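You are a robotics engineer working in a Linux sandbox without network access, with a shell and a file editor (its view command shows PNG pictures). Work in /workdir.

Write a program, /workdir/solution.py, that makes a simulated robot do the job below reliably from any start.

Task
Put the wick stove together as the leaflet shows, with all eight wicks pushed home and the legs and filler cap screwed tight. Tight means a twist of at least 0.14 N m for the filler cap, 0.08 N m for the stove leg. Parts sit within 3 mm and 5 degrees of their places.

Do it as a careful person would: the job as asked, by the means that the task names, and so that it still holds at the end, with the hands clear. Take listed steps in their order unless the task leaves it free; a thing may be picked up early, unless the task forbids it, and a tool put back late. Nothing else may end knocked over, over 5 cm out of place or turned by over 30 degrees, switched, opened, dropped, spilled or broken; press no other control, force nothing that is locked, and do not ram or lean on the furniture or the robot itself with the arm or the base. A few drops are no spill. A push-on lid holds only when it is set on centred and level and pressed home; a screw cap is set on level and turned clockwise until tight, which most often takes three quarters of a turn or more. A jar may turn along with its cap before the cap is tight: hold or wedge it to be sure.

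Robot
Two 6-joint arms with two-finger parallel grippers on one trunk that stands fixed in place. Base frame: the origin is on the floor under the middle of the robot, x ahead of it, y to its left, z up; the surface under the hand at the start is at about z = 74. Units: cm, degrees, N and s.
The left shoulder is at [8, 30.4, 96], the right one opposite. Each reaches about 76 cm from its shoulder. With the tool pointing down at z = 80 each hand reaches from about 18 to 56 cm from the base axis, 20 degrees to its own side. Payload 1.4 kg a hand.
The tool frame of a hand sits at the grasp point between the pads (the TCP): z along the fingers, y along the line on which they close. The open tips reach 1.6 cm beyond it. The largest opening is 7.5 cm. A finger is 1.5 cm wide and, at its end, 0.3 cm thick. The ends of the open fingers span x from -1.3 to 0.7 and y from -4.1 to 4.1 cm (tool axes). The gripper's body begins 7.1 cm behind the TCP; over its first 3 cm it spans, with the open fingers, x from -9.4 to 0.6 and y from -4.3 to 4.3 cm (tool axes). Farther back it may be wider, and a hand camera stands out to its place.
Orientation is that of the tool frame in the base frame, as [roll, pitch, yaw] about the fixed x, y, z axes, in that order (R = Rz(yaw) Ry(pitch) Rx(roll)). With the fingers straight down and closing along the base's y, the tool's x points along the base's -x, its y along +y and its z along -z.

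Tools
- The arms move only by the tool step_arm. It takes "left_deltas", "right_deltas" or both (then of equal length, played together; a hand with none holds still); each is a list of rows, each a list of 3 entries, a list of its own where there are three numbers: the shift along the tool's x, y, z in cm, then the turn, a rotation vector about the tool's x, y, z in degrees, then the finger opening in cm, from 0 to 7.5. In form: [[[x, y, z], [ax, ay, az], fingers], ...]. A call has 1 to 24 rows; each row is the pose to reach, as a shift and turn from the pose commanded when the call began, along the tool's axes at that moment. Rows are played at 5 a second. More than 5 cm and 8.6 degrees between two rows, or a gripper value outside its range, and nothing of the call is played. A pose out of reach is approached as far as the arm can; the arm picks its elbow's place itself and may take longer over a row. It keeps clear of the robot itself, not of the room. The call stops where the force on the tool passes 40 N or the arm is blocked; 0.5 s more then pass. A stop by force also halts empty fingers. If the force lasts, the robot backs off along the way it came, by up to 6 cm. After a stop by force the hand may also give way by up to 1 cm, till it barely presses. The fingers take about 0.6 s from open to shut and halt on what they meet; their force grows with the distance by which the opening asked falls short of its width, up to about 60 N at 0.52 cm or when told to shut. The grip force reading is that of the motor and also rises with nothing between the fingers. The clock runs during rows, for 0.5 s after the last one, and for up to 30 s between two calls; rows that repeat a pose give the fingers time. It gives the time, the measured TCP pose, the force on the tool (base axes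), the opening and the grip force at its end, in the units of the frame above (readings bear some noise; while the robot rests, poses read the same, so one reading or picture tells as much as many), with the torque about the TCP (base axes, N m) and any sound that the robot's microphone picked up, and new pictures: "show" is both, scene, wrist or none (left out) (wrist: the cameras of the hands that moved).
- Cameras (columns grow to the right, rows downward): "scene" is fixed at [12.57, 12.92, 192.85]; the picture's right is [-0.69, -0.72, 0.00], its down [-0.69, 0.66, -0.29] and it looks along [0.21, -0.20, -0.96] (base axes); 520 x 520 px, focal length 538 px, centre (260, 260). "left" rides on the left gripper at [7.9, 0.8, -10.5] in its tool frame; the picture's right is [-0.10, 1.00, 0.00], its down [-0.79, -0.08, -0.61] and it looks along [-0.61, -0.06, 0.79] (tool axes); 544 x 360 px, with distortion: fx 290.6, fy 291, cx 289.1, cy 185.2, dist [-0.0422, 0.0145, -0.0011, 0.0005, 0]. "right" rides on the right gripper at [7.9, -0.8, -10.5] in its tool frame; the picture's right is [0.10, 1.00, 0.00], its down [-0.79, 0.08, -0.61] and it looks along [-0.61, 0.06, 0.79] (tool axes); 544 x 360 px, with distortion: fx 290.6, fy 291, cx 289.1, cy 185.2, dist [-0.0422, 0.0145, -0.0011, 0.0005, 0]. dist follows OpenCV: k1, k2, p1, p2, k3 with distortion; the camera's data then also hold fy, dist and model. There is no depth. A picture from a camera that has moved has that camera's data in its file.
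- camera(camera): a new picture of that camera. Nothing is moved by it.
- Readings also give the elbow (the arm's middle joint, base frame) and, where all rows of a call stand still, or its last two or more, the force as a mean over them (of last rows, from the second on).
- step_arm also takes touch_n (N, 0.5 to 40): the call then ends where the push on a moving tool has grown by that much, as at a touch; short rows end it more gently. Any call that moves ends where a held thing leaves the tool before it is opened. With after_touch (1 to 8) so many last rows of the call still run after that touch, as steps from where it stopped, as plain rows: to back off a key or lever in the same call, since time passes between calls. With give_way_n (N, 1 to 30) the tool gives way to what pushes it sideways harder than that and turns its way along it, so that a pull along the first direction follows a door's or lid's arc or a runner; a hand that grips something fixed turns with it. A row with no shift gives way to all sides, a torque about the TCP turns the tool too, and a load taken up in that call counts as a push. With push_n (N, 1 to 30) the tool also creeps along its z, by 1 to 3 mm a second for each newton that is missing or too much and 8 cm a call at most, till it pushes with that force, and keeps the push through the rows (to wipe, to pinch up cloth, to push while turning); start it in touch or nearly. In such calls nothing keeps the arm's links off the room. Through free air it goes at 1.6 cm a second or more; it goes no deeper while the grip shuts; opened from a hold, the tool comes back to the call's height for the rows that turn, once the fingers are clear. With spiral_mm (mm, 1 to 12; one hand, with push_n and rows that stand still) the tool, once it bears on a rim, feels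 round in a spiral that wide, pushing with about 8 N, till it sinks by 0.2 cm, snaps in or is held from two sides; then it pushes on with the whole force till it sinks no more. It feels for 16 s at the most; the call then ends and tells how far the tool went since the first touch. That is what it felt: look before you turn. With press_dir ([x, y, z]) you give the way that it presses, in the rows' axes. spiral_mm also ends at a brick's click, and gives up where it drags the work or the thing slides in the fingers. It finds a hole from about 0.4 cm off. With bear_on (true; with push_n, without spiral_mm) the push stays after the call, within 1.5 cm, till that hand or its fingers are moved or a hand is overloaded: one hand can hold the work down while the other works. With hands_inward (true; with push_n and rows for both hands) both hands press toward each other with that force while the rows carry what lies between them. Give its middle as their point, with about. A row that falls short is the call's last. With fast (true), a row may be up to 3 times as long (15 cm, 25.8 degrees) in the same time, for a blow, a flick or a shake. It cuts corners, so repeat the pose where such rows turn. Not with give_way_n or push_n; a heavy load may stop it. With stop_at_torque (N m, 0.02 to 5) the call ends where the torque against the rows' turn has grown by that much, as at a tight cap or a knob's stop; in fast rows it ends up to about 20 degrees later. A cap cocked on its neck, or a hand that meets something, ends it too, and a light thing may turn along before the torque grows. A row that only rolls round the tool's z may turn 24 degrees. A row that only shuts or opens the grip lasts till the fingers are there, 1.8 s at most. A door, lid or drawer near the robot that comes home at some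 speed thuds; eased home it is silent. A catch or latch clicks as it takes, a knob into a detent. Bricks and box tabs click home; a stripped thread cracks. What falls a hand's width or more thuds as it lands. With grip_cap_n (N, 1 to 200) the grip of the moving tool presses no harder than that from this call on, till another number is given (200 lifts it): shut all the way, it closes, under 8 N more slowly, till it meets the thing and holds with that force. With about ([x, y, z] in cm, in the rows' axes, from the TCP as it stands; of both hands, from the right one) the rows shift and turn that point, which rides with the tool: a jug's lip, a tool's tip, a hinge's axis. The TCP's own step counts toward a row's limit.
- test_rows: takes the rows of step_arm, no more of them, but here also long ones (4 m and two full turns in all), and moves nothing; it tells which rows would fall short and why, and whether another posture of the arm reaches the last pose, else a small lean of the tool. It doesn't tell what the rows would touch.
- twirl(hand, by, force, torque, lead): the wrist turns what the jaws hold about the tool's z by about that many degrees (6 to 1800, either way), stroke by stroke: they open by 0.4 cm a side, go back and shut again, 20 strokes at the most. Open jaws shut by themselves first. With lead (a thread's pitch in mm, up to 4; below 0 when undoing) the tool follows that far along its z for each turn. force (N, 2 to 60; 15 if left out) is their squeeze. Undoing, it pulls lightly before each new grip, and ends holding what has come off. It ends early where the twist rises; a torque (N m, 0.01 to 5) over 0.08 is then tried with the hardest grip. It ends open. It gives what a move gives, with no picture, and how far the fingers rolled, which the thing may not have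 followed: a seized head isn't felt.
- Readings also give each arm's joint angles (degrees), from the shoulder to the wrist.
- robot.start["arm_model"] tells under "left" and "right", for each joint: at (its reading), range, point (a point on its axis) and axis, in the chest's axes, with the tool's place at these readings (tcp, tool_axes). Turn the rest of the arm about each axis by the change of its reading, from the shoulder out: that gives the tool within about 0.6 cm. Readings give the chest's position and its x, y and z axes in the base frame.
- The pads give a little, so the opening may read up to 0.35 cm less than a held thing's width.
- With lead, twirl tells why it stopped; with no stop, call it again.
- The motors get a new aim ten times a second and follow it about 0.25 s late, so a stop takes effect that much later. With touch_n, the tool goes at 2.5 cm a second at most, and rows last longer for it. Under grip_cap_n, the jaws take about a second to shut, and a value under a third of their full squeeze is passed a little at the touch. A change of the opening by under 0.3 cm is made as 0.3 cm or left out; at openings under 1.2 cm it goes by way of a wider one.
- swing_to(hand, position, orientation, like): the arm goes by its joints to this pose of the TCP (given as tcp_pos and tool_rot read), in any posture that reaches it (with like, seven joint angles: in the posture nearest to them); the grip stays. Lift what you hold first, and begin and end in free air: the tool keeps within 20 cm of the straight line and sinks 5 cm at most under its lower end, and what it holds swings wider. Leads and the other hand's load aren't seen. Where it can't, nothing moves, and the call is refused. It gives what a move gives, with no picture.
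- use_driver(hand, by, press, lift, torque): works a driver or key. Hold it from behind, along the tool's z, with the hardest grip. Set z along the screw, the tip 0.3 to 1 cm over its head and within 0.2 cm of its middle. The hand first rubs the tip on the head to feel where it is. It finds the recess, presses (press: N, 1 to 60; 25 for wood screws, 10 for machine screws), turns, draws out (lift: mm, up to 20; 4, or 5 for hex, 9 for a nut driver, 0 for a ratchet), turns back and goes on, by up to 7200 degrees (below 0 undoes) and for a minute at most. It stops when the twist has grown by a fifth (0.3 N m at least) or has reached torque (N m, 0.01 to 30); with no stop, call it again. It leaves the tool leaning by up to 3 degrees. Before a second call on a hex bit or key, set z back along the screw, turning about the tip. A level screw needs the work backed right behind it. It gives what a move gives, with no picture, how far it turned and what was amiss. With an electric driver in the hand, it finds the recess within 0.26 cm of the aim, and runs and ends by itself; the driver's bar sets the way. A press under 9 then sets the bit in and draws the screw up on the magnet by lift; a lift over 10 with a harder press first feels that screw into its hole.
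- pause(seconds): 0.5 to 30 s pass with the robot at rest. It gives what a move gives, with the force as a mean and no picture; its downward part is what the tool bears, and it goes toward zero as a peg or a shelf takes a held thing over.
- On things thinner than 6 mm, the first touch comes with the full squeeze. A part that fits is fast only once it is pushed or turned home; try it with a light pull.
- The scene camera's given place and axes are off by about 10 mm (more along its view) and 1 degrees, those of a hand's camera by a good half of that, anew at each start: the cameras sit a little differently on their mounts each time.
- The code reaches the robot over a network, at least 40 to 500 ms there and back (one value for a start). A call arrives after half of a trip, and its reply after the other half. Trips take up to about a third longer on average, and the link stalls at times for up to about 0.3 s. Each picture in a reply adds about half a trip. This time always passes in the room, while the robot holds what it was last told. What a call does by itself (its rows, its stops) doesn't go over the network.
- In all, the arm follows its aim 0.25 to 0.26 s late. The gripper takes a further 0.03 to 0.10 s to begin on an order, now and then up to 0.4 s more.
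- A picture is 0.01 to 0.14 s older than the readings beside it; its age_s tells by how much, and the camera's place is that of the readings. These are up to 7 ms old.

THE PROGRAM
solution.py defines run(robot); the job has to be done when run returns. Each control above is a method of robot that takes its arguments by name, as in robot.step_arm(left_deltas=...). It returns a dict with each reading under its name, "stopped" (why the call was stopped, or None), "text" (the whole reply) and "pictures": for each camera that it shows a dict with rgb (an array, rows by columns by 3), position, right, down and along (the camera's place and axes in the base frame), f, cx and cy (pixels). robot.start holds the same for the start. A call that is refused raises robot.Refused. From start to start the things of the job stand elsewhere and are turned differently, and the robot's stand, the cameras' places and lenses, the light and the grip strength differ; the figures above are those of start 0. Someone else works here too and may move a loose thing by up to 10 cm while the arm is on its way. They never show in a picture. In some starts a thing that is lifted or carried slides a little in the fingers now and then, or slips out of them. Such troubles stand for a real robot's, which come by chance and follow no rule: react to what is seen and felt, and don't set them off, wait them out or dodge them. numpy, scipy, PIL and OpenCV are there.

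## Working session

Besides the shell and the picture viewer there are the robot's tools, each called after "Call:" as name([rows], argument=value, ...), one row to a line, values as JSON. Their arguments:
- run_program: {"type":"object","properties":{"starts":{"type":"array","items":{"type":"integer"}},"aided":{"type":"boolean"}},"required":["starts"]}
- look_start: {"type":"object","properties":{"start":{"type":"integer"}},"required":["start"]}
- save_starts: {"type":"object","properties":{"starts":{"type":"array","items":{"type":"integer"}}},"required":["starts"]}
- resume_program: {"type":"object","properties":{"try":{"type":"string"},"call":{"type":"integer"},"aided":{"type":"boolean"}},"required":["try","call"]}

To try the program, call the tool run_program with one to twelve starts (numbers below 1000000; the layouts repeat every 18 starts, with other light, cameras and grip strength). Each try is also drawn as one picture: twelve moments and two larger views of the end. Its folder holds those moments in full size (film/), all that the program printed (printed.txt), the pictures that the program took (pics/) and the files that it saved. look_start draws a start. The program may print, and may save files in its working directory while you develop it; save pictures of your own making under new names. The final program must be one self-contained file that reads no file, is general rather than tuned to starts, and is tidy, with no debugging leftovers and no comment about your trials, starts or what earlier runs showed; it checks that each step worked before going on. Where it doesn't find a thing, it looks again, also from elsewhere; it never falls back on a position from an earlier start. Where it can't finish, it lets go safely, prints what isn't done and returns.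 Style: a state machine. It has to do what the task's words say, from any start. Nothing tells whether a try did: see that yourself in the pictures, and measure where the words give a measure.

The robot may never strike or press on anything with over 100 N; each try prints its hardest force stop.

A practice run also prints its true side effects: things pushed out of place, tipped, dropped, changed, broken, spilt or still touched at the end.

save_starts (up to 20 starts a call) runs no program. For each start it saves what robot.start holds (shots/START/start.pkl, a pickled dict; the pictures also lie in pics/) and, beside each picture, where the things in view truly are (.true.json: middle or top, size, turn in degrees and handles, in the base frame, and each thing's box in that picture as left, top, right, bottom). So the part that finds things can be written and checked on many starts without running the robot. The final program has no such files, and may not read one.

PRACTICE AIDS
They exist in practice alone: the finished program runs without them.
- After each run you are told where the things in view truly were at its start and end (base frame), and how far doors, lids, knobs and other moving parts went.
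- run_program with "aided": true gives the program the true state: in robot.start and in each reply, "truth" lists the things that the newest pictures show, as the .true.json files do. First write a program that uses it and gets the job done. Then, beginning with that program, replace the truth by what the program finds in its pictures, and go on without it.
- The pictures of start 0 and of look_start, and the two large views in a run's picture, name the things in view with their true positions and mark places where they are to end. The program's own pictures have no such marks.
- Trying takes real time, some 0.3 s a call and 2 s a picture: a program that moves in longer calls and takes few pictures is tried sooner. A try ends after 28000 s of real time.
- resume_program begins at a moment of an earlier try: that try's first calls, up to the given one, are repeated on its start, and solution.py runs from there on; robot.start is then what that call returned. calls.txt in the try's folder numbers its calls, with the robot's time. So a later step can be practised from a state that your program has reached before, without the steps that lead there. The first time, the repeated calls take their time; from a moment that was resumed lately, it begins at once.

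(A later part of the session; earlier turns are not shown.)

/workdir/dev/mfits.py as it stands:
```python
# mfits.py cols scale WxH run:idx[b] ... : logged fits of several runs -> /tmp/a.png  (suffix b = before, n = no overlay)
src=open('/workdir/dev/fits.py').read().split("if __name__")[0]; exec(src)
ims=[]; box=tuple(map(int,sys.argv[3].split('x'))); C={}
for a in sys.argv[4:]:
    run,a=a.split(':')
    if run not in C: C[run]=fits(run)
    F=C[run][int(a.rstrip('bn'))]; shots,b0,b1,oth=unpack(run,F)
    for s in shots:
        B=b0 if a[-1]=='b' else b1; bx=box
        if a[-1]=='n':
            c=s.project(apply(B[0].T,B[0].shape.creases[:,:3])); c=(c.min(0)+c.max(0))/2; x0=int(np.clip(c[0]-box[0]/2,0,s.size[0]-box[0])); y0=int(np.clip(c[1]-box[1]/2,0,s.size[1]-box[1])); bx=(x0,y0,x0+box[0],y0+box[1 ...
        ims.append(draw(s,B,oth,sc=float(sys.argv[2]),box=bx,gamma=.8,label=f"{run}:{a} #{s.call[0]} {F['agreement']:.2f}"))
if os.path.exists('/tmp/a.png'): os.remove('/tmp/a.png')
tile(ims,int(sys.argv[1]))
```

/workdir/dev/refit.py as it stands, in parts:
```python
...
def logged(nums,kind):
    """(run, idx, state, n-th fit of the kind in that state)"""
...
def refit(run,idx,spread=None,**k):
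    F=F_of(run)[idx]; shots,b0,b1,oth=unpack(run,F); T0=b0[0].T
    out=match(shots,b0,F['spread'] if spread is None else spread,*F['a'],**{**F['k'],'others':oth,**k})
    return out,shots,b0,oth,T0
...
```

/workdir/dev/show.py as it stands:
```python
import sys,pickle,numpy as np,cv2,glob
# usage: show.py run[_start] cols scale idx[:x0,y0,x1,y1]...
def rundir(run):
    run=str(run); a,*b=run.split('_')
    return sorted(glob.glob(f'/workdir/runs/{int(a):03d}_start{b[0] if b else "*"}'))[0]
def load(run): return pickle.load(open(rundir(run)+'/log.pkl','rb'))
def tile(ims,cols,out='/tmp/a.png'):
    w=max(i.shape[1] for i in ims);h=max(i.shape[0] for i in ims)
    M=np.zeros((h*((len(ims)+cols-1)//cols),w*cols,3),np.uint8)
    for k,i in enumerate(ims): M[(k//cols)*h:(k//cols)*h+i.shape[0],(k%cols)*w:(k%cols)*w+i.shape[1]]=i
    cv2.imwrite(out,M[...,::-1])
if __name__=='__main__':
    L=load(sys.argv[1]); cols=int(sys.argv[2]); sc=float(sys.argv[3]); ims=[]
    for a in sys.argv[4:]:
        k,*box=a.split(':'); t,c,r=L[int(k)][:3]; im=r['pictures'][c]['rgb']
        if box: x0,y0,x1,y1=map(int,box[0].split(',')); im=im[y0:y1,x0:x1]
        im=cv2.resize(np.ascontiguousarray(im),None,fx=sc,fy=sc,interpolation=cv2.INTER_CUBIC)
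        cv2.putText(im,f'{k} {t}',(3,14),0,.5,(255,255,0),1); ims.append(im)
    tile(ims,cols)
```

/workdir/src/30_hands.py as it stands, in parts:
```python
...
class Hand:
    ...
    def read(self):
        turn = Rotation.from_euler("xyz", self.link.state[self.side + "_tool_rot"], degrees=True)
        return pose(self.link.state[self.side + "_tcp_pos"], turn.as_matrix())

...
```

View /workdir/start0/pics/000_scene.png

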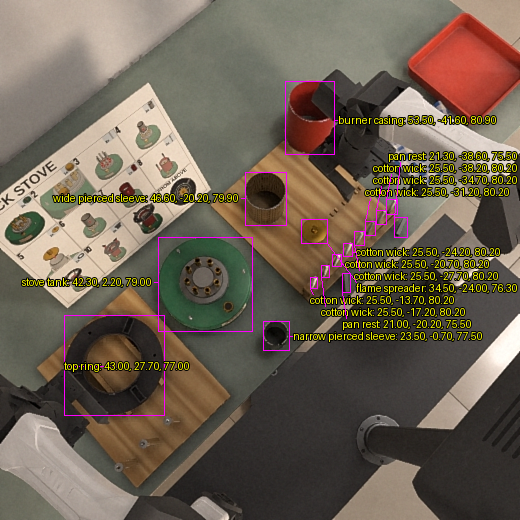

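```bash
cd /workdir && cp -r src bak/src_ctx7 && ls runs | tail -12 && ls runs/023_start0 && ls runs/023_start0/pics | wc -l && cat dev/fits.py dev/surv.py && ONLY=1 dev/sum.sh 023 0 3 4 5 | cut -c1-600
```

```text
022_start0
022_start1
022_start5
022_start6
023_start0
023_start1
023_start2
023_start3
023_start4
023_start5
023_start6
023_start7
calls.txt
cp
film
film.png
fits.pkl
log.txt
pics
printed.txt
solution.py
662
# fits.py run cols scale WxH idx... : draws logged fits -> /tmp/a.png
exec(open('/workdir/dev/lib.py').read())
from show import rundir
def shapes():
    d={('kind',k.name):k.shape for k in globals().values() if isinstance(k,Kind) and k.shape}
    d.update({('finger',s):f for s,f in FINGER_SHAPES.items()}); d['palm',0]=PALM
    d.update({('sketch',k.name+str(i)):x.shape for k,L in SKETCHES.items() for i,x in enumerate(L) if x.shape is not k.shape}); return d
def picture(run,call):
    F=sorted(glob.glob(rundir(run)+'/pics/*.png'),key=lambda f:int(os.path.basename(f).split('_')[0])); f=F[call[2]-NP[run]][:-4]
    p=json.load(open(f+'.json')); p['rgb']=cv2.imread(f+'.png')[...,::-1]; return p
def unpack(run,F):
    SH=shapes(); B=lambda L:[Body(SH[n],T.copy()) for n,T in L if n in SH]; shots=[]
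    for call,T,fing in F['shots']:
        s=Shot(picture(run,call),T,()); s.fingers=[(SH[n],t) for n,t in fing]; s.call=call; shots.append(s)
    return shots,B(F['before']),B(F['after']),B(F['k']['others'])
NP={}
def fits(run):
    F,NP[run]=pickle.load(open(rundir(run)+'/fits.pkl','rb')); return F
if __name__=='__main__':
    run=sys.argv[1]; FS=fits(run); ims=[]; box=tuple(map(int,sys.argv[4].split('x')))
    for a in sys.argv[5:]:
        F=FS[int(a.rstrip('b'))]; shots,b0,b1,oth=unpack(run,F)
        for s in shots: ims.append(draw(s,b0 if a[-1]=='b' else b1,oth,sc=float(sys.argv[3]),box=box,gamma=.8,label=f"{a} #{s.call[0]} {F['agreement']:.2f}"))
    tile(ims,int(sys.argv[2]))
exec(open('/workdir/dev/lib.py').read())
from show import rundir
def surv(s):
    d=rundir(f'{16 if s<9 else 17}_{s}'); S=pickle.load(open(d+'/survey.pkl','rb')); NPIC=pickle.load(open(d+'/fits.pkl','rb'))[1]
    F=sorted(glob.glob(d+'/pics/*.png'),key=lambda f:int(os.path.basename(f).split('_')[0]))
    def picture(call):
        f=F[call[2]-NPIC][:-4]; p=json.load(open(f+'.json')); p['rgb']=cv2.imread(f+'.png')[...,::-1]; return p
    S['pic']=picture; seen=[]
    for t in S['truth']+[t for l in S['looks'] for t in l[3]]:
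        if not any(t['name']==u['name'] and norm(np.array(t['centre'])-u['centre'])<.5 for u in seen): seen.append(t)
    S['all']=seen
    return S
class FL:
    def __init__(s,r): s.state=dict(r)
def prepared(s):
    """calibrated shots of layout s (cached)"""
    S=surv(s); link=FL(S['start']); w=Worker(link); H={h.side:h for h in w.hands}; K={k.name:k for k in globals().values() if isinstance(k,Kind)}
    cache=f'/tmp/prep{s}.pkl'
    def shot(l):
        h=H[l[0]]; tool=true_pose(h.side,l[1],h.errors); return Shot(S['pic'](l[2]),tool@h.mount,gripper_bodies(tool,WIDEST))
    w.things=[Thing(K[n],T) for n,T in S['things'][:4]]; w.tank=w.things[0]; w.tank.fitted=True; scene=Shot(S['pic'](S['scene']),stated_camera(S['pic'](S['scene'])),())
    if os.path.exists(cache):
        C=pickle.load(open(cache,'rb')); scene.T=C['scene']
        for h in w.hands: h.errors,h.mount=C[h.side]
        for t,T in zip(w.things,C['things']): t.T=T
    else:
        sight=[]
        for h in w.hands:
            L=[l for l in S['looks'] if l[0]==h.side]; ok=h.find_mount([shot(l) for l in L[:5]]); A=[]
            for l in L:
                sh=shot(l); b=Body(TANK.shape,w.tank.T); F=match([sh],[b],[1,1,1,3,3,3],.75,6,raised(b.T,8),jump=40,reaches=(8,5,3.5,2.5,2,2)); A.append(F.agreement)
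                if F.good(.68,150): sight.append((h,l[1],inverse(sh.T)@b.T))
            print(s,h.side,ok,np.round(A,2))
        old=w.tank.T; new=calibrate(w.hands,sight,old)
        move=new@inverse(old); scene.T=move@scene.T
        for t in w.things: t.T=move@t.T
        shots=[shot(l) for l in S['looks']]
        for b in w.things[2:]:
            F=match(shots,[b],[1,1,.01,.01,.01,2],.6,2,others=[w.tank],jump=10); print('   board',round(F.agreement,2),b.place)
        B=[Body(t.shape,t.T) for t in w.things if t.kind is not LEAFLET]; F=match([scene],B,[1,1,2,1.5,1.5,1.5],.7,3,jump=8); scene.T=inverse(F.motion)@scene.T; print('   scene',round(F.agreement,2),F.motion[:3,3])
        pickle.dump({'scene':scene.T,'things':[t.T for t in w.things],**{h.side:(h.errors,h.mount) for h in w.hands}},open(cache,'wb'))
    tt=[t for t in S['all'] if t['name']=='stove tank'][0]; S['to_mine']=w.tank.T@inverse(pose((*tt['centre'][:2],74),rot_z(tt['yaw']+90)))
    return S,w,[scene]+[shot(l) for l in S['looks']]
=== 0
#452 76s flame(35,-24) r20 !flame spreader slipped out of fingers@787 flame(35,-24) r20 p I[0.17 -0.08 0.95] T0.1,0.01,-0.25,0
end t 2009 pan(22,-39) r0 via  [ 42.5 -17.2 75. ] !pan rest is not where it was@1536 !no pan rest is to be found@1611 pan(22,-20) r5 via  [ 42.5 -17.2 75. ] !pan rest is not where it was@1634 pan(22,-20) r5 via  [ 42.5 -17.2 75. ] !pan rest is not where it was@1672 pan(22,-39) r0 via  [ 42.5 -17.2 75. ] !pan rest is not where it was@1733 !no pan rest is to be found@1816 !no pan rest is to be found@1897 pan(22,-39) r0 via  [ 42.5 -17.2 75. ] !pan rest is not where it was@2006 real 2973 s
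=== 3
#592 115s casing(56,-41) r40 !casing slipped out of fingers@793 casing(53,-28) r40 !casing is not where it was@818 casing(51,-31) r40 pp I[0.06 0.11 0.69] T-0.,0.2,-0.1,0
#991 240s pan(34,-44) r10 via  [ 41.93 -17.82 75. ] !pan rest is not where it was@1343 pan(34,-44) r10 via  [ 41.93 -17.82 75. ] !pan rest is not where it was@1373 !no pan rest is to be found@1433 pan(67,-31) r40 via  [41.38 8.59 92.75] !pan rest is not where it was@1458 pan(37,-9) l45 via  [37.43 31.68 75. ] pan(37,32) l30 p I[0.06 -0.03 0.86] T-0.03,-0.01,-0.17,0
end t 3128 pan(67,-31) r40 via  [40.96 -0.86 92.75] pan(41,-1) r40 ppppppppppppp !pan rest does not go in@1814 ppppppppppppp !pan rest does not go in@1976 ppppppppppppp !pan rest does not go in@2139 ppppppppppppp !pan rest does not go in@2315 ppppppppppppp !pan rest does not go in@2497 ppppppppppppp !pan rest does not go in@2712 ppppppppppppp !pan rest does not go in@2910 ppppppppppppp !pan rest does not go in@3112 real 5344 s
=== 4
#1018 263s pan(21,-20) r-5 via  [41.81 -7.89 75. ] !pan rest is not where it was@1595 !no pan rest is to be found@1672 pan(21,-20) r-5 via  [32.81 -7.89 75. ] pan(33,-8) l10 p I[0.07 -0.11 1.22] T-0.02,0.03,-0.17,0
end t 1843 real 2905 s
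=== 5
#874 62s pan(61,-11) r50 p !pan rest is not seen in fingers@1552 p I[0.26 0.03 5.43] T0.05,0.13,-0.17,0
end t 2080 pan(26,-8) r30 via  [38.56 -2.66 75. ] !pan rest is not where it was@1593 pan(26,-8) r20 via  [38.56 -2.66 75. ] !pan rest is not where it was@1632 !no pan rest is to be found@1699 !no pan rest is to be found@1767 !no pan rest is to be found@1843 !no pan rest is to be found@1913 !no pan rest is to be found@1988 !no pan rest is to be found@2071 real 3107 s
```

```bash
cd /workdir && for s in 0 1 2 3 4 5 7; do echo "== $s"; grep -E "^-- (fetch|recover|stop_over|carry).*pan|fit[0-9]+ pan rest|EV pan|THING pan|PLAN pan|TROUBLE.*rest" runs/023_start$s/log.txt | awk '/^-- carry/{c=1} /^-- (fetch|recover|stop)/{c=0} !c' | grep -v "^--" | cut -c1-110 | head -42; done
```

```text
== 0
   EV pan rest 22 0.61@22,-20 0.60@32,-45 0.49@22,-39 0.31@40,-47 41.1s
   EV pan rest 22 0.40@41,-51 0.35@38,-51 0.29@44,-51 0.24@35,-50 62.4s
   fit34 pan rest [52, 46, 13] a=0.65 n=211 d=-0.14,-0.01,-0.00 r=0.2,-0.2,2.4
   fit35 pan rest [56, 48, 50] a=0.63 n=199 d=0.02,-0.16,0.03 r=0.0,-0.0,5.3
   fit36 pan rest [50, 48, 46] a=0.50 n=224 d=0.03,0.12,0.03 r=0.2,-0.3,4.6
THING pan rest [ 21.67 -20.17  75.51] 0 137
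THING pan rest [ 32.33 -45.21  75.55] 0 80
THING pan rest [ 22.43 -38.64  75.54] 0 110
   PLAN pan rest [ 32.33 -45.21  74.03] 0s right 40 0.85 7.5 
   fit310 pan rest [778] a=0.50 n=74 d=-0.11,-0.15,-0.12 r=-0.1,-0.1,-3.5
   fit311 pan rest [780] a=0.63 n=59 d=-0.01,-0.03,0.03 r=-0.0,0.2,0.5
   PLAN pan rest [ 22.44 -38.63  74.03] 20s right 0 4.4 26.5 [ 42.5 -17.2  75. ]
   fit328 pan rest [811] a=0.06 n=77 d=1.28,-0.07,0.05 r=-0.3,0.2,-2.5
!! TROUBLE the pan rest is not where it was
   EV pan rest 3 0.33@22,-38 0.16@18,-34 0.14@34,-49 0.14@17,-30 0.9s
   EV pan rest 3 0.15@22,-38 0.15@17,-39 0.14@18,-32 0.14@33,-49 1.3s
   EV pan rest 6 0.46@22,-38 0.31@29,-50 0.29@45,-54 0.29@35,-50 3.0s
   EV pan rest 6 0.23@17,-47 0.23@39,-51 0.22@18,-0 0.21@42,-51 2.8s
   EV pan rest 6 0.19@17,12 0.16@20,14 0.15@18,27 0.15@21,3 2.9s
   EV pan rest 6 0.22@17,30 0.18@19,3 0.15@17,40 0.15@18,12 3.7s
!! TROUBLE no pan rest is to be found
   PLAN pan rest [ 21.67 -20.16  74.  ] 16s right 5 0.85 31.8 [ 42.5 -17.2  75. ]
   fit329 pan rest [855] a=0.00 n=73 d=0.00,0.00,0.00 r=0.0,0.0,0.0
!! TROUBLE the pan rest is not where it was
   EV pan rest 3 0.56@22,-20 0.20@19,-18 0.11@23,-23 0.10@19,-21 0.9s
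   EV pan rest 3 0.18@22,-21 0.13@22,-18 0.10@17,-14 0.10@19,-19 1.1s
   fit330 pan rest [867, 863, 865] a=0.72 n=181 d=-0.08,0.09,-0.05 r=-0.1,0.1,3.6
   PLAN pan rest [ 21.73 -20.18  73.95] 13s right 5 0.85 35.7 [ 42.5 -17.2  75. ]
   fit331 pan rest [869] a=0.00 n=76 d=0.00,0.00,0.00 r=0.0,0.0,0.0
!! TROUBLE the pan rest is not where it was
   EV pan rest 3 0.53@22,-20 0.12@22,-17 0.11@19,-28 0.11@19,-32 1.1s
   EV pan rest 3 0.26@22,-21 0.14@22,-18 0.10@17,-18 0.09@17,-22 1.3s
   EV pan rest 6 0.66@22,-39 0.37@22,-20 0.28@22,-36 0.27@38,-49 4.0s
   EV pan rest 6 0.32@38,-51 0.32@41,-51 0.25@36,-50 0.21@44,-50 5.5s
   fit332 pan rest [886, 892, 890] a=0.51 n=219 d=-0.02,0.08,0.04 r=0.1,-0.5,4.3
   PLAN pan rest [ 22.39 -38.72  74.04] 11s right 0 4.4 26.3 [ 42.5 -17.2  75. ]
   fit333 pan rest [896] a=0.08 n=73 d=1.58,0.44,0.07 r=-0.3,0.2,-0.4
!! TROUBLE the pan rest is not where it was
   EV pan rest 3 0.48@22,-39 0.19@17,-27 0.16@21,-36 0.11@29,-48 1.0s
   EV pan rest 3 0.17@22,-39 0.15@35,-50 0.15@32,-49 0.13@29,-49 1.3s
   EV pan rest 6 0.51@22,-38 0.30@37,-50 0.29@45,-53 0.24@32,-50 3.2s
   EV pan rest 6 0.27@38,-51 0.26@41,-51 0.22@44,-50 0.22@19,-1 4.6s
== 1
   EV pan rest 22 0.77@62,-3 0.63@34,-40 0.62@61,-24 0.32@64,-0 36.3s
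   EV pan rest 22 0.33@49,-48 0.30@35,-40 0.28@66,-3 0.26@52,-48 61.0s
   fit34 pan rest [36, 38, 15] a=0.74 n=238 d=0.33,0.39,0.02 r=-0.2,-0.3,5.3
   fit35 pan rest [48, 46, 54] a=0.65 n=204 d=-0.16,-0.13,0.01 r=-0.1,-0.1,-3.5
   fit36 pan rest [54, 52, 46] a=0.54 n=182 d=-0.03,0.26,-0.01 r=-0.6,-0.1,1.2
THING pan rest [62.66 -2.56 75.53] 0 65
THING pan rest [ 34.28 -39.69  75.52] 0 41
THING pan rest [ 61.11 -23.38  76.5 ] 1 16
   PLAN pan rest [ 34.28 -39.69  74.01] 11s right 10 0.85 20.0 [ 42.92 -13.7   75.  ]
   fit362 pan rest [852] a=0.76 n=42 d=-0.21,-0.05,-0.12 r=0.0,-0.1,0.6
   fit363 pan rest [857] a=0.88 n=34 d=0.02,0.05,-0.03 r=1.0,-0.7,-0.7
   PLAN pan rest [ 42.92 -13.7   75.  ] 0s left 30 4.4 6.1 
   fit364 pan rest [867] a=0.99 n=69 d=-0.04,-0.46,-0.02 r=-0.1,-0.1,0.1
   PLAN pan rest [ 61.11 -23.4   74.99] 12s right 30 0.85 19.6 [ 42.92 -14.18  75.  ]
   fit382 pan rest [898] a=0.53 n=96 d=-0.47,-0.27,0.01 r=0.1,0.0,1.5
   fit383 pan rest [901] a=0.56 n=95 d=-0.13,-0.10,0.08 r=-0.1,0.0,1.1
   fit384 pan rest [907] a=0.90 n=40 d=0.47,-0.23,-0.38 r=0.2,-0.6,-0.2
   PLAN pan rest [ 42.92 -14.18  75.  ] 1s left 40 0.85 4.2 
   fit385 pan rest [917] a=0.76 n=76 d=0.31,-0.30,-0.03 r=-0.0,-0.1,-0.5
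   PLAN pan rest [62.67 -2.56 74.02] 14s right 45 0.85 22.3 [40.55 11.65 92.75]
   fit406 pan rest [945] a=0.60 n=78 d=-0.14,-0.27,-0.12 r=0.1,-0.1,1.3
   fit407 pan rest [956] a=0.90 n=42 d=-0.13,0.24,0.23 r=6.2,-0.4,0.6
   PLAN pan rest [40.55 11.65 92.75] 1s left 20 0.85 6.5 
   fit408 pan rest [964] a=0.78 n=40 d=0.39,0.53,-0.12 r=0.0,-0.0,-0.3
   fit409 pan rest [966] a=0.85 n=40 d=0.02,-0.02,0.00 r=-0.0,0.0,-0.5
== 2
   EV pan rest 22 0.66@26,-12 0.66@44,-38 0.28@41,-37 0.25@43,-46 48.2s
   EV pan rest 22 0.33@63,-22 0.25@42,-46 0.23@46,-41 0.23@25,-15 67.0s
   fit32 pan rest [48, 52, 13] a=0.69 n=218 d=0.14,0.10,0.01 r=2.3,-0.8,-4.2
   fit33 pan rest [56, 48, 50] a=0.50 n=212 d=0.22,-0.10,-0.02 r=0.1,-0.1,-2.1
THING pan rest [ 25.81 -11.66  75.52] 2 116
THING pan rest [ 43.92 -38.2   75.5 ] 0 163
   PLAN pan rest [ 25.84 -11.6   74.01] 0s left 20 0.85 11.4 
   fit322 pan rest [770] a=0.49 n=57 d=-0.69,0.05,0.67 r=-0.9,2.8,-1.1
   fit323 pan rest [772] a=0.50 n=50 d=0.11,0.05,0.01 r=0.0,-0.0,0.3
   PLAN pan rest [ 43.92 -38.2   73.98] 0s right 30 0.85 12.0 
   fit343 pan rest [810] a=0.42 n=66 d=-1.14,-0.08,0.06 r=-0.3,0.1,2.5
   fit344 pan rest [812] a=0.39 n=77 d=0.14,-0.14,-0.04 r=-0.3,0.0,-2.5
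!! TROUBLE the pan rest is not where it was
   EV pan rest 3 0.70@44,-38 0.28@46,-46 0.21@43,-46 0.20@51,-49 1.4s
   EV pan rest 3 0.28@41,-47 0.26@47,-46 0.21@54,-49 0.16@39,-45 1.4s
   fit345 pan rest [822, 824, 820] a=0.68 n=226 d=-0.08,-0.07,0.06 r=-0.2,0.3,-1.2
   PLAN pan rest [ 43.5  -38.46  74.06] 0s right 30 0.85 11.7 
   fit346 pan rest [826] a=0.38 n=55 d=-0.65,0.14,-0.06 r=-0.4,0.2,3.5
!! TROUBLE the pan rest is not where it was
   EV pan rest 3 0.73@43,-39 0.24@46,-39 0.23@44,-46 0.22@48,-47 1.4s
   EV pan rest 3 0.30@45,-47 0.30@42,-47 0.22@48,-46 0.16@44,-40 1.5s
   fit347 pan rest [835, 837, 833] a=0.73 n=214 d=0.13,0.01,0.03 r=0.1,0.0,-1.2
   PLAN pan rest [ 43.53 -38.54  74.03] 0s right 30 0.85 11.8 
   fit348 pan rest [839] a=0.35 n=57 d=-0.79,0.24,0.07 r=-0.3,0.0,4.2
!! TROUBLE the pan rest is not where it was
   EV pan rest 3 0.73@43,-38 0.24@47,-45 0.24@40,-44 0.22@40,-38 0.9s
   EV pan rest 3 0.28@45,-47 0.26@48,-46 0.23@42,-47 0.19@46,-40 1.3s
   fit349 pan rest [846, 850, 848] a=0.41 n=195 d=0.09,-0.10,0.02 r=0.2,0.3,-9.3
   PLAN pan rest [ 43.52 -38.44  74.02] 0s right 30 0.85 11.9 
   fit350 pan rest [852] a=0.41 n=68 d=-0.74,-0.00,-0.01 r=-0.5,0.2,1.9
   fit351 pan rest [854] a=0.43 n=65 d=-0.06,0.07,0.04 r=-0.5,0.2,3.0
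   EV pan rest 3 0.06@28,22 0.04@44,20 0.04@32,22 0.04@44,-1 0.9s
   EV pan rest 3 0.05@48,-0 0.03@35,-2 0.03@45,-2 0.03@50,19 0.9s
   EV pan rest 5 0.28@62,22 0.19@62,19 0.19@62,16 0.16@22,62 2.3s
   EV pan rest 5 0.08@63,19 0.07@63,16 0.07@23,29 0.07@23,42 3.5s
   EV pan rest 6 0.28@48,-53 0.27@47,-47 0.27@36,-46 0.24@66,-4 5.6s
   EV pan rest 6 0.64@63,-21 0.34@46,-47 0.31@66,-5 0.29@43,-47 8.3s
   fit368 pan rest [914, 912, 916] a=0.48 n=195 d=-0.07,-0.19,0.17 r=-0.9,1.0,1.6
   PLAN pan rest [ 60.85 -21.54  74.6 ] 19s right 25 3.0 46.0 [ 38.32 -14.75  75.43]
   fit369 pan rest [920] a=0.57 n=58 d=-0.01,0.02,-0.55 r=0.9,-2.0,-0.9
   fit370 pan rest [922] a=0.56 n=57 d=0.05,-0.09,-0.07 r=0.2,-0.0,0.1
   fit371 pan rest [931] a=0.58 n=38 d=-0.11,0.14,0.10 r=-1.0,-1.4,0.2
== 3
   EV pan rest 22 0.71@34,-44 0.58@67,-30 0.36@67,-5 0.35@64,-31 44.3s
   EV pan rest 22 0.59@35,-8 0.32@51,-53 0.27@70,-32 0.24@70,-5 61.7s
   fit33 pan rest [52, 48, 50] a=0.54 n=218 d=-0.11,0.14,0.05 r=0.5,-0.1,-3.1
   fit34 pan rest [48, 13, 9] a=0.66 n=266 d=-0.05,-0.19,0.03 r=-0.2,0.3,-9.8
   fit35 pan rest [46, 48, 52] a=0.57 n=154 d=0.04,-0.21,-0.00 r=-0.3,0.1,-5.4
THING pan rest [ 33.86 -43.7   75.57] 0 147
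THING pan rest [35.44 -7.59 74.47] 90 -130
THING pan rest [ 67.02 -30.52  75.51] 0 40
   PLAN pan rest [ 33.86 -43.68  74.05] 9s right 10 0.85 20.0 [ 41.93 -17.82  75.  ]
   fit341 pan rest [872] a=0.39 n=67 d=-0.16,0.03,0.03 r=-0.3,-0.1,-0.4
!! TROUBLE the pan rest is not where it was
   EV pan rest 3 0.60@33,-43 0.21@46,-51 0.19@43,-50 0.18@36,-45 2.0s
   EV pan rest 3 0.24@46,-52 0.21@34,-44 0.17@43,-52 0.15@37,-51 1.3s
   fit342 pan rest [884, 880, 882] a=0.58 n=169 d=0.26,-0.20,0.04 r=-0.0,0.1,-2.9
   PLAN pan rest [ 33.64 -43.68  74.04] 10s right 10 0.85 20.2 [ 41.93 -17.82  75.  ]
   fit343 pan rest [886] a=0.36 n=59 d=0.69,1.04,-0.02 r=-0.3,0.1,2.6
!! TROUBLE the pan rest is not where it was
   EV pan rest 3 0.58@34,-44 0.22@44,-49 0.20@31,-42 0.18@47,-51 1.3s
   EV pan rest 3 0.35@47,-53 0.21@36,-50 0.18@43,-51 0.18@40,-51 1.7s
   EV pan rest 6 0.58@33,-44 0.31@47,-51 0.25@52,-53 0.23@53,-56 3.8s
   EV pan rest 6 0.28@46,-53 0.28@33,-49 0.28@49,-53 0.21@36,-50 3.0s
   EV pan rest 6 0.16@28,34 0.14@30,66 0.13@30,63 0.12@30,51 8.0s
   EV pan rest 6 0.12@27,36 0.10@27,30 0.08@30,35 0.08@28,39 8.7s
!! TROUBLE no pan rest is to be found
   PLAN pan rest [ 67.02 -30.53  74.  ] 13s right 40 0.85 24.2 [41.38  8.59 92.75]
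   fit344 pan rest [931] a=0.34 n=59 d=-0.48,-0.30,-0.28 r=-0.2,0.2,1.1
!! TROUBLE the pan rest is not where it was
   EV pan rest 3 0.79@67,-31 0.30@64,-31 0.15@69,-29 0.08@67,-19 1.0s
   EV pan rest 3 0.42@69,-33 0.13@66,-34 0.11@70,-30 0.04@68,-20 1.0s
   fit345 pan rest [939, 943, 941] a=0.64 n=206 d=0.46,-0.27,-0.42 r=-0.2,1.8,-6.2
   fit346 pan rest [939, 943, 941] a=0.36 n=118 d=1.80,-1.13,-1.37 r=-0.3,-3.6,-0.6
   PLAN pan rest [36.6  -8.56 74.46] 13s left 45 4.4 33.3 [37.43 31.68 75.  ]
   fit347 pan rest [948] a=0.59 n=80 d=0.02,-0.23,0.13 r=-0.0,0.1,0.3
   fit348 pan rest [955] a=1.00 n=70 d=0.02,-0.00,-0.12 r=0.6,-0.3,-0.0
   PLAN pan rest [37.43 31.68 75.  ] 0s left 30 4.4 9.2 
   fit349 pan rest [965] a=0.68 n=68 d=-0.02,0.02,-0.07 r=0.2,0.0,-1.2
   PLAN pan rest [ 67.08 -30.9   73.58] 16s right 40 0.85 27.3 [40.96 -0.86 92.75]
   fit364 pan rest [994] a=0.74 n=43 d=-0.51,0.40,0.11 r=0.1,-0.1,1.3
   fit365 pan rest [997] a=0.73 n=44 d=-0.14,0.02,0.09 r=0.2,0.0,-0.1
   fit366 pan rest [1006] a=0.48 n=25 d=-0.31,0.01,0.14 r=2.4,2.6,-0.3
   PLAN pan rest [40.96 -0.86 92.75] 0s right 40 4.4 7.6 
   fit367 pan rest [1013] a=0.98 n=43 d=-0.19,0.57,0.02 r=0.0,-0.3,0.3
== 4
   EV pan rest 22 0.66@36,-34 0.65@37,-4 0.54@21,-20 0.31@34,-38 42.1s
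   EV pan rest 22 0.31@41,-41 0.30@38,-42 0.22@21,-24 0.21@44,-41 65.5s
   fit33 pan rest [50, 54, 56] a=0.70 n=228 d=-0.11,-0.01,0.06 r=0.4,-0.0,1.7
   fit34 pan rest [46, 13, 56] a=0.85 n=184 d=0.12,-0.12,-0.03 r=0.0,-0.3,5.5
   fit35 pan rest [56, 48, 11] a=0.61 n=138 d=-0.25,0.35,-0.07 r=12.0,-2.3,7.6
THING pan rest [ 36.07 -34.08  75.57] 0 167
THING pan rest [37.2  -4.17 76.49] 0 95
THING pan rest [ 21.19 -20.22  75.41] 12 22
   PLAN pan rest [37.2  -4.17 74.97] 1s left 10 4.4 5.8 
   fit336 pan rest [840] a=0.84 n=67 d=-0.04,-0.19,0.03 r=0.0,-0.2,-0.9
   PLAN pan rest [ 36.07 -34.07  74.06] 1s right 40 4.4 11.1 
   fit350 pan rest [866] a=0.82 n=80 d=0.07,0.40,-0.28 r=0.4,0.0,0.1
   PLAN pan rest [ 21.23 -19.9   73.93] 17s right -5 0.85 26.6 [41.81 -7.89 75.  ]
   fit367 pan rest [899] a=0.37 n=49 d=0.16,0.55,0.09 r=-0.5,-1.8,-6.2
!! TROUBLE the pan rest is not where it was
   EV pan rest 3 0.49@21,-20 0.19@18,-21 0.16@18,-11 0.14@17,-9 0.9s
   EV pan rest 3 0.20@21,-20 0.12@20,-23 0.10@18,-19 0.10@21,-26 1.1s
   EV pan rest 6 0.37@21,-20 0.31@17,7 0.29@30,-41 0.27@33,-41 4.7s
   EV pan rest 6 0.27@37,-42 0.25@18,10 0.19@42,-41 0.18@18,13 5.4s
   EV pan rest 6 0.34@57,30 0.26@19,62 0.24@19,65 0.23@19,40 2.5s
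   EV pan rest 6 0.27@59,31 0.18@63,31 0.17@17,44 0.14@17,47 2.6s
!! TROUBLE no pan rest is to be found
   EV pan rest 3 0.03@45,24 0.03@31,10 0.02@29,12 0.02@29,20 0.8s
   EV pan rest 3 0.03@29,1 0.02@29,17 0.01@32,8 0.01@32,1 0.6s
   EV pan rest 6 0.24@19,53 0.23@19,56 0.23@18,37 0.23@17,30 2.6s
   EV pan rest 6 0.20@17,49 0.19@17,27 0.14@17,61 0.12@17,23 3.9s
   EV pan rest 6 0.57@21,-20 0.41@29,-41 0.33@33,-42 0.28@36,-42 5.7s
   EV pan rest 6 0.23@21,-17 0.23@38,-42 0.22@17,-24 0.22@18,-12 5.6s
   fit368 pan rest [977, 975, 973] a=0.58 n=195 d=0.31,0.01,-0.01 r=-0.1,0.3,-1.1
   PLAN pan rest [ 21.19 -20.48  73.99] 19s right -5 0.85 24.2 [32.81 -7.89 75.  ]
   fit369 pan rest [979] a=0.71 n=49 d=0.09,0.63,0.00 r=-0.0,-0.2,1.4
   fit370 pan rest [981] a=0.73 n=48 d=-0.26,0.02,0.38 r=0.9,-0.3,-0.1
   fit371 pan rest [986] a=0.80 n=35 d=0.31,-0.06,-0.40 r=0.0,0.2,-0.7
   PLAN pan rest [32.81 -7.89 75.  ] 1s left 10 0.85 2.6 
   fit372 pan rest [994] a=0.80 n=65 d=0.34,-0.55,0.08 r=0.2,-0.2,0.6
   fit373 pan rest [996] a=0.90 n=42 d=-0.03,-0.01,0.02 r=-0.0,-0.2,-0.1
== 5
   EV pan rest 22 0.70@26,-18 0.67@26,-8 0.66@61,-11 0.33@63,-13 41.7s
   EV pan rest 22 0.32@46,-37 0.24@43,-37 0.24@67,35 0.23@48,-36 53.6s
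   fit35 pan rest [55, 57, 49] a=0.63 n=193 d=0.13,-0.08,-0.04 r=0.1,0.1,1.0
   fit36 pan rest [53, 57, 51] a=0.61 n=213 d=-0.13,0.36,0.01 r=0.0,-0.1,-0.3
   fit37 pan rest [51, 9, 11] a=0.83 n=223 d=0.04,0.19,0.15 r=2.2,-0.7,1.4
THING pan rest [ 25.94 -17.87  75.47] 0 16
THING pan rest [26.28 -8.13 75.52] 0 150
THING pan rest [ 60.63 -11.36  76.67] 2 151
   PLAN pan rest [ 25.94 -17.87  73.96] 1s left 30 4.4 14.4 
   fit306 pan rest [796] a=0.67 n=82 d=0.09,-0.53,0.17 r=-0.0,0.0,1.1
   fit307 pan rest [798] a=0.68 n=80 d=-0.13,0.08,0.07 r=-0.0,0.1,-0.0
   PLAN pan rest [ 60.64 -11.3   75.15] 0s right 50 4.4 9.9 
   fit324 pan rest [832] a=0.78 n=65 d=-0.09,0.34,-0.63 r=2.7,-2.1,-2.2
   fit325 pan rest [834] a=0.73 n=71 d=-0.23,-0.76,0.12 r=-10.4,5.9,0.4
   fit326 pan rest [836] a=0.66 n=68 d=0.16,0.63,-0.18 r=8.9,-5.5,-0.3
   PLAN pan rest [26.28 -8.13 74.01] 10s right 30 0.85 24.5 [38.56 -2.66 75.  ]
   fit353 pan rest [878] a=0.29 n=38 d=0.71,-0.35,-0.07 r=-0.3,0.2,0.7
!! TROUBLE the pan rest is not where it was
   EV pan rest 3 0.69@26,-8 0.12@24,-6 0.09@29,-10 0.05@24,-15 0.6s
   EV pan rest 3 0.18@27,-9 0.08@24,-7 0.07@25,-19 0.05@28,-6 0.5s
   fit354 pan rest [890, 886, 888] a=0.65 n=203 d=0.01,0.03,0.01 r=-0.3,0.1,-0.7
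   PLAN pan rest [26.42 -8.2  74.01] 13s right 20 0.85 21.6 [38.56 -2.66 75.  ]
   fit355 pan rest [893] a=0.36 n=36 d=0.45,-0.19,-0.02 r=-0.3,0.2,-0.1
!! TROUBLE the pan rest is not where it was
   EV pan rest 3 0.59@26,-8 0.11@29,-10 0.06@24,-6 0.05@24,-19 1.1s
   EV pan rest 3 0.21@26,-9 0.06@24,-6 0.05@25,-20 0.05@25,-17 1.0s
   EV pan rest 6 0.50@26,-8 0.25@46,-36 0.25@50,-40 0.24@38,-36 2.7s
   EV pan rest 6 0.32@42,-37 0.31@45,-37 0.24@48,-37 0.21@39,-36 2.9s
   EV pan rest 6 0.15@24,23 0.14@25,35 0.14@24,52 0.12@26,60 4.0s
   EV pan rest 6 0.10@24,20 0.07@24,53 0.07@26,23 0.06@24,34 2.7s
!! TROUBLE no pan rest is to be found
   EV pan rest 3 0.04@30,18 0.03@31,15 0.02@30,32 0.02@46,9 0.6s
   EV pan rest 3 0.03@49,9 0.03@29,30 0.02@30,18 0.02@29,7 0.9s
   EV pan rest 6 0.12@67,39 0.11@24,35 0.10@24,25 0.10@64,39 1.9s
   EV pan rest 6 0.09@24,34 0.08@25,50 0.07@24,22 0.07@25,53 1.8s
   EV pan rest 6 0.50@26,-8 0.34@46,-36 0.29@39,-34 0.29@49,-39 4.7s
   EV pan rest 6 0.30@45,-37 0.25@48,-37 0.22@39,-36 0.22@42,-37 5.5s
!! TROUBLE no pan rest is to be found
   EV pan rest 3 0.04@52,32 0.03@28,32 0.02@31,32 0.02@32,29 0.5s
   EV pan rest 3 0.05@54,30 0.04@29,30 0.03@51,32 0.03@32,26 0.6s
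   EV pan rest 6 0.32@64,31 0.29@64,27 0.19@25,24 0.17@64,24 2.8s
   EV pan rest 6 0.20@66,25 0.14@66,28 0.08@25,23 0.07@24,49 2.4s
== 7
   EV pan rest 22 0.61@36,-40 0.58@45,-39 0.29@51,-47 0.28@37,-1 48.5s
   EV pan rest 22 0.71@37,-4 0.28@50,-48 0.27@46,-39 0.24@53,-47 64.6s
   fit34 pan rest [56, 46, 13] a=0.68 n=217 d=-0.06,0.12,-0.04 r=-0.0,-0.3,5.5
   fit35 pan rest [52, 46, 48] a=0.40 n=213 d=0.12,0.01,-0.02 r=-0.1,-0.0,11.0
   fit36 pan rest [52, 50, 46] a=0.74 n=211 d=0.13,-0.18,-0.02 r=0.1,-0.5,-4.4
THING pan rest [36.95 -4.2  74.39] 90 -175
THING pan rest [ 36.37 -40.11  75.5 ] 0 11
THING pan rest [ 44.78 -39.11  75.5 ] 1 101
   PLAN pan rest [ 36.38 -40.12  73.98] 10s right 10 0.85 18.4 [ 41.9  -13.29  75.  ]
   fit325 pan rest [785] a=0.42 n=73 d=-0.34,-0.16,0.01 r=-0.5,-0.1,-4.7
   fit326 pan rest [787] a=0.42 n=65 d=0.07,-0.10,-0.07 r=-0.3,-0.0,0.4
   fit327 pan rest [792] a=0.76 n=41 d=0.09,0.09,-0.12 r=1.3,-0.5,-1.4
   PLAN pan rest [ 41.9  -13.29  75.  ] 1s left 30 4.4 6.1 
   fit328 pan rest [801] a=1.00 n=80 d=-0.22,-0.32,0.10 r=-0.1,0.0,1.1
   PLAN pan rest [ 44.79 -39.1   73.98] 8s right 10 0.85 18.0 [ 50.9  -13.06  75.  ]
   fit343 pan rest [828] a=0.43 n=68 d=-0.31,0.24,0.09 r=-0.2,0.2,-3.0
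   fit344 pan rest [830] a=0.40 n=67 d=0.03,0.07,0.05 r=-0.3,0.3,-1.2
   fit345 pan rest [836] a=0.77 n=35 d=0.57,-0.31,-0.23 r=1.3,0.2,-1.0
   PLAN pan rest [ 50.9  -13.06  75.  ] 0s left 40 0.85 4.1 
   fit346 pan rest [845] a=0.79 n=58 d=-0.12,0.23,0.10 r=-0.1,-0.0,0.7
   PLAN pan rest [37.1  -5.71 74.39] 15s left 15 4.4 29.8 [48.07 16.98 92.75]
   fit367 pan rest [878] a=0.60 n=80 d=-0.32,-0.11,0.16 r=0.1,0.0,-0.4
   fit368 pan rest [884] a=1.00 n=37 d=-0.03,0.10,0.12 r=0.8,0.4,0.0
   PLAN pan rest [48.07 16.98 92.75] 0s left 20 0.85 2.6 
   fit369 pan rest [893] a=0.80 n=40 d=-0.27,-0.33,-0.01 r=-0.0,0.1,2.3
   fit370 pan rest [895] a=1.00 n=42 d=-0.19,-0.01,0.21 r=-0.0,0.2,-0.6
```

```bash
cd /workdir && python3 dev/mfits.py 4 2 200x150 23_0:310n 23_0:310 23_2:344n 23_2:344 23_2:348n 23_2:348 23_3:341n 23_3:341 23_3:343n 23_3:343 23_3:344n 23_3:344 23_7:344n 23_7:344 23_5:353n 23_5:353
```

```text
(no output)
```

View /tmp/a.png

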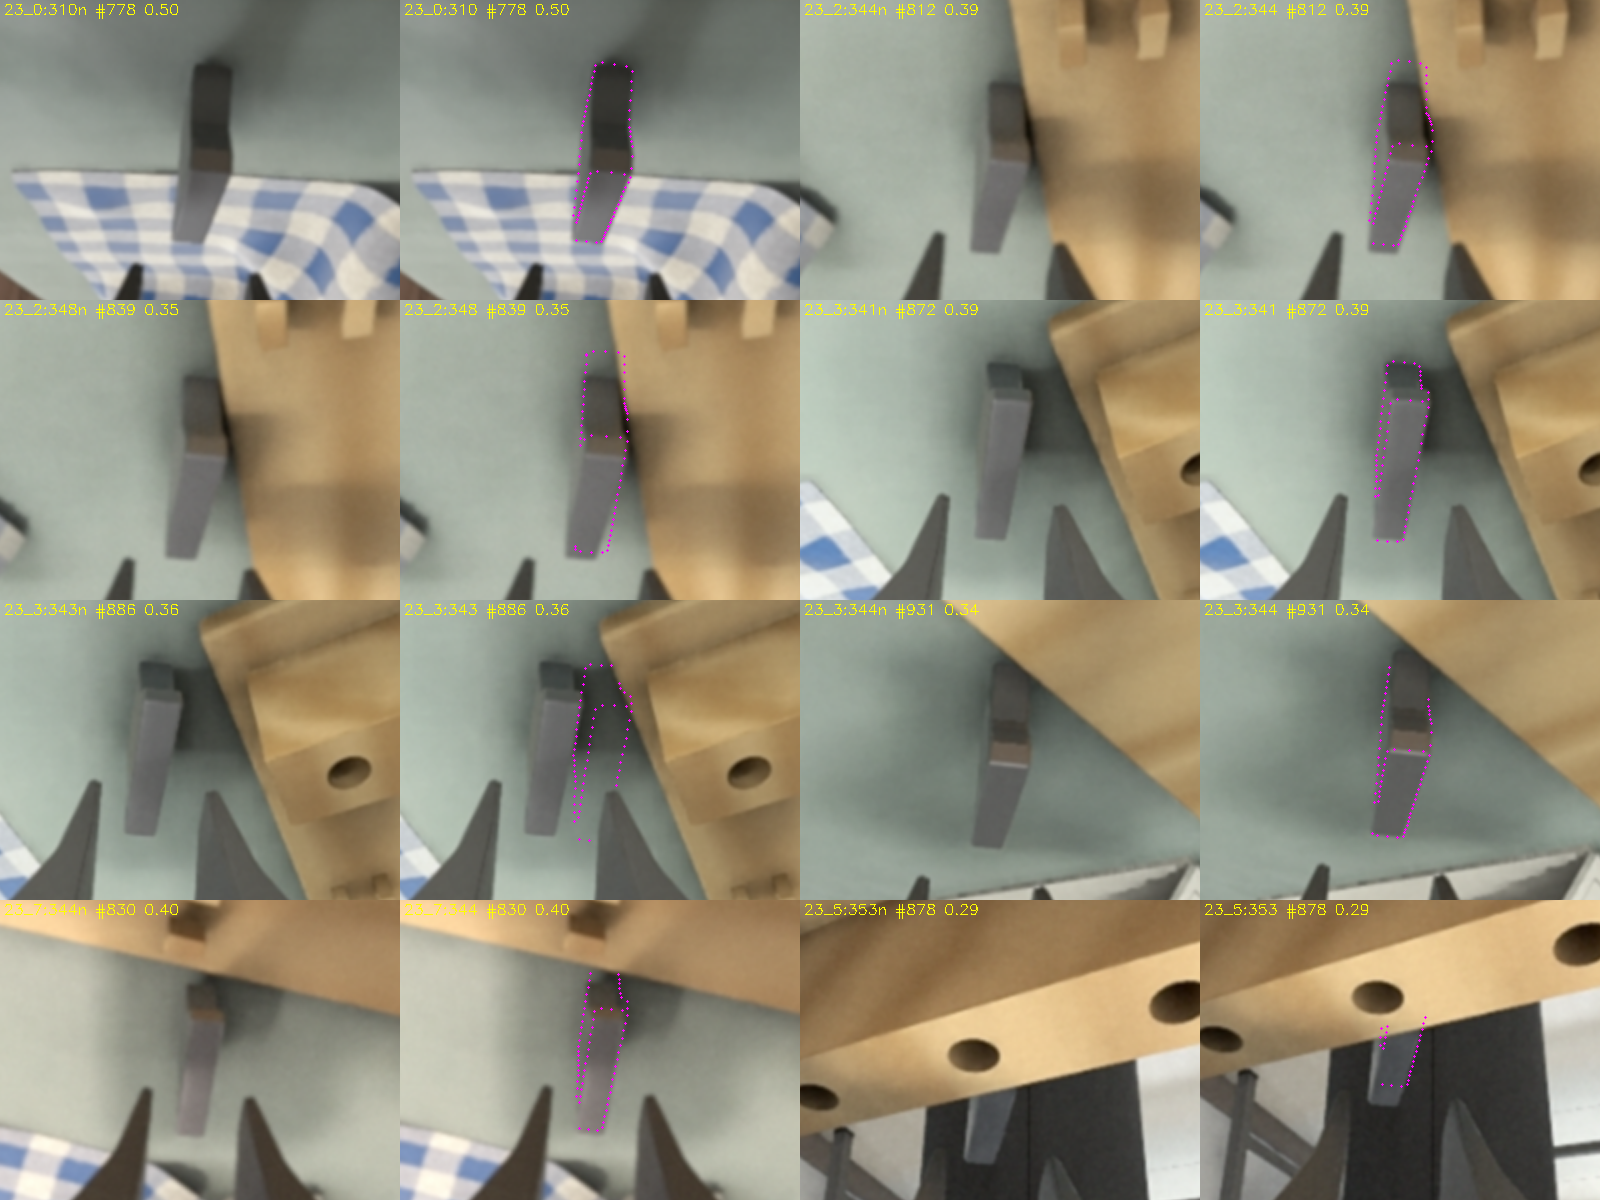

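```bash
cd /workdir && grep -H "TROUBLE" runs/0{18,19,20,21,22,23}_*/log.txt | sed 's/runs\///; s/\/log.txt:!! TROUBLE//' | sort | uniq -c | grep -v "pan rest" | cut -c1-110; ls runs | awk -F_ '{print $1}' | uniq -c | tail -8 | xargs
```

```text
      4 019_start0 the left arm was held up: None
      1 019_start0 the right hand finds no place to look from
      1 019_start11 the wick does not go in
      3 019_start11 the wick is not seen in the fingers
      4 019_start6 the right hand finds no place to look from
      1 020_start18 the right arm was held up
      1 021_start0 the fingers lost the leg
      1 021_start0 the left arm was held up
      5 021_start0 the left hand has no free way
      4 021_start1 the leg does not go in
      1 021_start1 the leg does not sit right
      1 021_start1 the narrow sleeve does not go in
      1 021_start1 the narrow sleeve does not sit right
      6 021_start1 the stove is not where it was
      6 021_start5 the left hand has no free way
      1 021_start5 the leg does not sit right
      1 021_start6 the fingers lost the leg
      1 021_start6 the flame spreader does not sit right
      1 021_start6 the left hand has no free way
      6 021_start6 the leg does not go in
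      1 021_start6 the wide sleeve does not sit right
      2 022_start0 the leg does not come tight
      1 022_start0 the leg does not go in
      1 022_start0 the top ring has missed its seat
      6 022_start1 the leg has missed its seat
      1 022_start1 the leg is not seen in the fingers
      1 022_start5 the left arm was held up
      2 022_start5 the left hand has no free way
      1 022_start5 the leg does not go in
      3 022_start5 the leg is not seen in the fingers
      1 022_start6 the leg does not go in
      6 022_start6 the leg is not seen in the fingers
      1 023_start0 the flame spreader slipped out of the fingers
      5 023_start1 the right hand has no free way
      1 023_start3 the casing is not where it was
      1 023_start3 the casing slipped out of the fingers
      1 023_start6 the fingers lost the leg
      9 023_start6 the leg is not where it was
      1 023_start7 the flame spreader is not where it was
      4 023_start7 the left hand has no free way
9 016 9 017 1 018 3 019 4 020 4 021 4 022 8 023
```

```bash
cd /workdir && grep -B14 -A2 "TROUBLE the flame spreader slipped" runs/023_start0/log.txt | cut -c1-150; echo; grep -B12 -A2 "TROUBLE the casing slipped" runs/023_start3/log.txt | cut -c1-170; cat runs/023_start3/printed.txt | head -30 | cut -c1-200
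```

```text
   fit179 tank [409] a=0.82 n=353 d=-0.05,0.14,0.36 r=-0.5,0.2,-0.0
   fit180 tank [410] a=0.67 n=170 d=-0.13,0.23,0.05 r=0.3,-0.2,-0.3
   fit181 tank [411] a=0.82 n=356 d=0.01,-0.01,0.35 r=-0.5,0.2,0.0
   fit182 narrow sleeve [410, 411] a=0.82 n=155 d=0.01,-0.03,0.07 r=-0.8,0.4,-0.0
   INSPECT [0.03 0.04 0.89]
   TRUE (array([ 0. ,  0. , -0.1]), 0)
== checkpoint 411 10 done real 1371s cpu 176s
-- fetch flame spreader 
   PLAN flame spreader [ 35.26 -23.78  75.02] 2s right 20 1.3 2.4 
#412 t781 r 12x 29.3cm 30d > 34.19,-24.33,79.98 F 1,1,2 Mz -0.03 o 2.89  
   fit183 flame spreader [413] a=0.86 n=94 d=0.18,0.13,0.01 r=-0.0,-0.0,0.0
#414 t784 r 4x 2.6cm 0d > 34.26,-24.19,77.31 F -3,-1,2 Mz 0.02 o 2.89  
#415 t785 r 1x 0.0cm 0d > 34.30,-24.16,77.31 F 2,-1,0 Mz -0.01 o 1.24  
#416 t787 r 3x 2.9cm 0d > 34.34,-24.07,80.19 F 1,0,-0 Mz -0.02 o 0.0 STOP stopped in row 3 (right hand): the held thing left the tool; the commanded p
!! TROUBLE the flame spreader slipped out of the fingers
-- recover flame spreader (array([ -5.85, -26.67, -12.95]), 0)
#417 t788 r 1x 0.0cm 0d > 34.33,-24.07,80.19 F 2,1,-1 Mz -0.04 o 0.0  

== checkpoint 518 12 done real 1401s cpu 197s
-- fetch casing 
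   PLAN casing [ 55.74 -40.58  75.04] 2s right 40 0.2 6.4 
#519 t783 r 14x 42.7cm 43d > 56.10,-33.45,91.19 F 0,-1,2 Mz -0.02 o 1.51  
#520 t785 r 6x 0.0cm 0d > 56.19,-33.27,91.12 F -1,-1,-1 Mz 0.0 o 1.51  
#521 t787 r 6x 0.4cm 1d > 55.85,-33.35,90.84 F -1,2,1 Mz -0.01 o 1.51  
   fit247 casing [522] a=0.92 n=102 d=-0.19,0.08,-0.18 r=1.0,0.4,0.0
#523 t788 r 5x 3.2cm 1d > 55.92,-33.63,87.83 F 0,1,1 Mz -0.03 o 1.51  
#524 t790 r 1x 0.0cm 0d > 55.93,-33.63,87.79 F -4,0,1 Mz -0.03 o 0.18  
#525 t791 r 4x 3.1cm 0d > 55.55,-33.55,90.30 F -1,1,-4 Mz 0.01 o 0.18  
-- carry casing 
#526 t793 r 22x 45.2cm 58d > 55.93,-33.51,102.78 F 2,-0,0 Mz -0.03 o 0.0 STOP stopped in row 5 (right hand): the held thing left the tool; the commanded pose is now the m
!! TROUBLE the casing slipped out of the fingers
-- recover casing (array([  6.04, -30.7 ,  -4.6 ]), 0)
#527 t794 r 1x 0.0cm 0d > 55.93,-33.51,102.78 F 1,0,0 Mz 0.0 o 0.0  
carry: the casing slipped out of the fingers
fetch: the casing is not where it was
fetch: the pan rest is not where it was
fetch: the pan rest is not where it was
recover: no pan rest is to be found
fetch: the pan rest is not where it was
insert: the pan rest does not go in
insert: the pan rest does not go in
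insert: the pan rest does not go in
insert: the pan rest does not go in
insert: the pan rest does not go in
insert: the pan rest does not go in
insert: the pan rest does not go in
insert: the pan rest does not go in
Not fitted: pan rest, pan rest
```

```bash
cd /workdir && python3 - <<'E'
exec(open('dev/refit.py').read())
L=logged([23],'pan rest')
print([f'{r}:{i}' for r,i,s,n in L if s=='insert' and n==0])
print([f'{r}:{i}' for r,i,s,n in L if s=='inspect'])
E
python3 dev/mfits.py 6 2 130x110 23_3:373n 23_3:373 23_5:329n 23_5:329 23_0:314n 23_0:314 23_1:367n 23_1:367 23_4:339n 23_4:339 23_7:331n 23_7:331
```

```text
['23_0:314', '23_1:367', '23_1:388', '23_1:412', '23_2:326', '23_2:354', '23_2:375', '23_3:352', '23_3:370', '23_3:530', '23_3:684', '23_3:841', '23_3:1007', '23_3:1173', '23_3:1345', '23_3:1508', '23_4:339', '23_4:353', '23_4:376', '23_5:310', '23_5:329', '23_5:341', '23_7:331', '23_7:349', '23_7:373']
['23_0:326', '23_0:327', '23_1:380', '23_1:381', '23_1:400', '23_1:401', '23_1:404', '23_1:405', '23_1:424', '23_1:427', '23_2:342', '23_2:367', '23_2:385', '23_3:362', '23_3:363', '23_4:349', '23_4:366', '23_4:388', '23_5:323', '23_5:351', '23_5:352', '23_7:341', '23_7:342', '23_7:361', '23_7:362', '23_7:365', '23_7:366', '23_7:386']
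```

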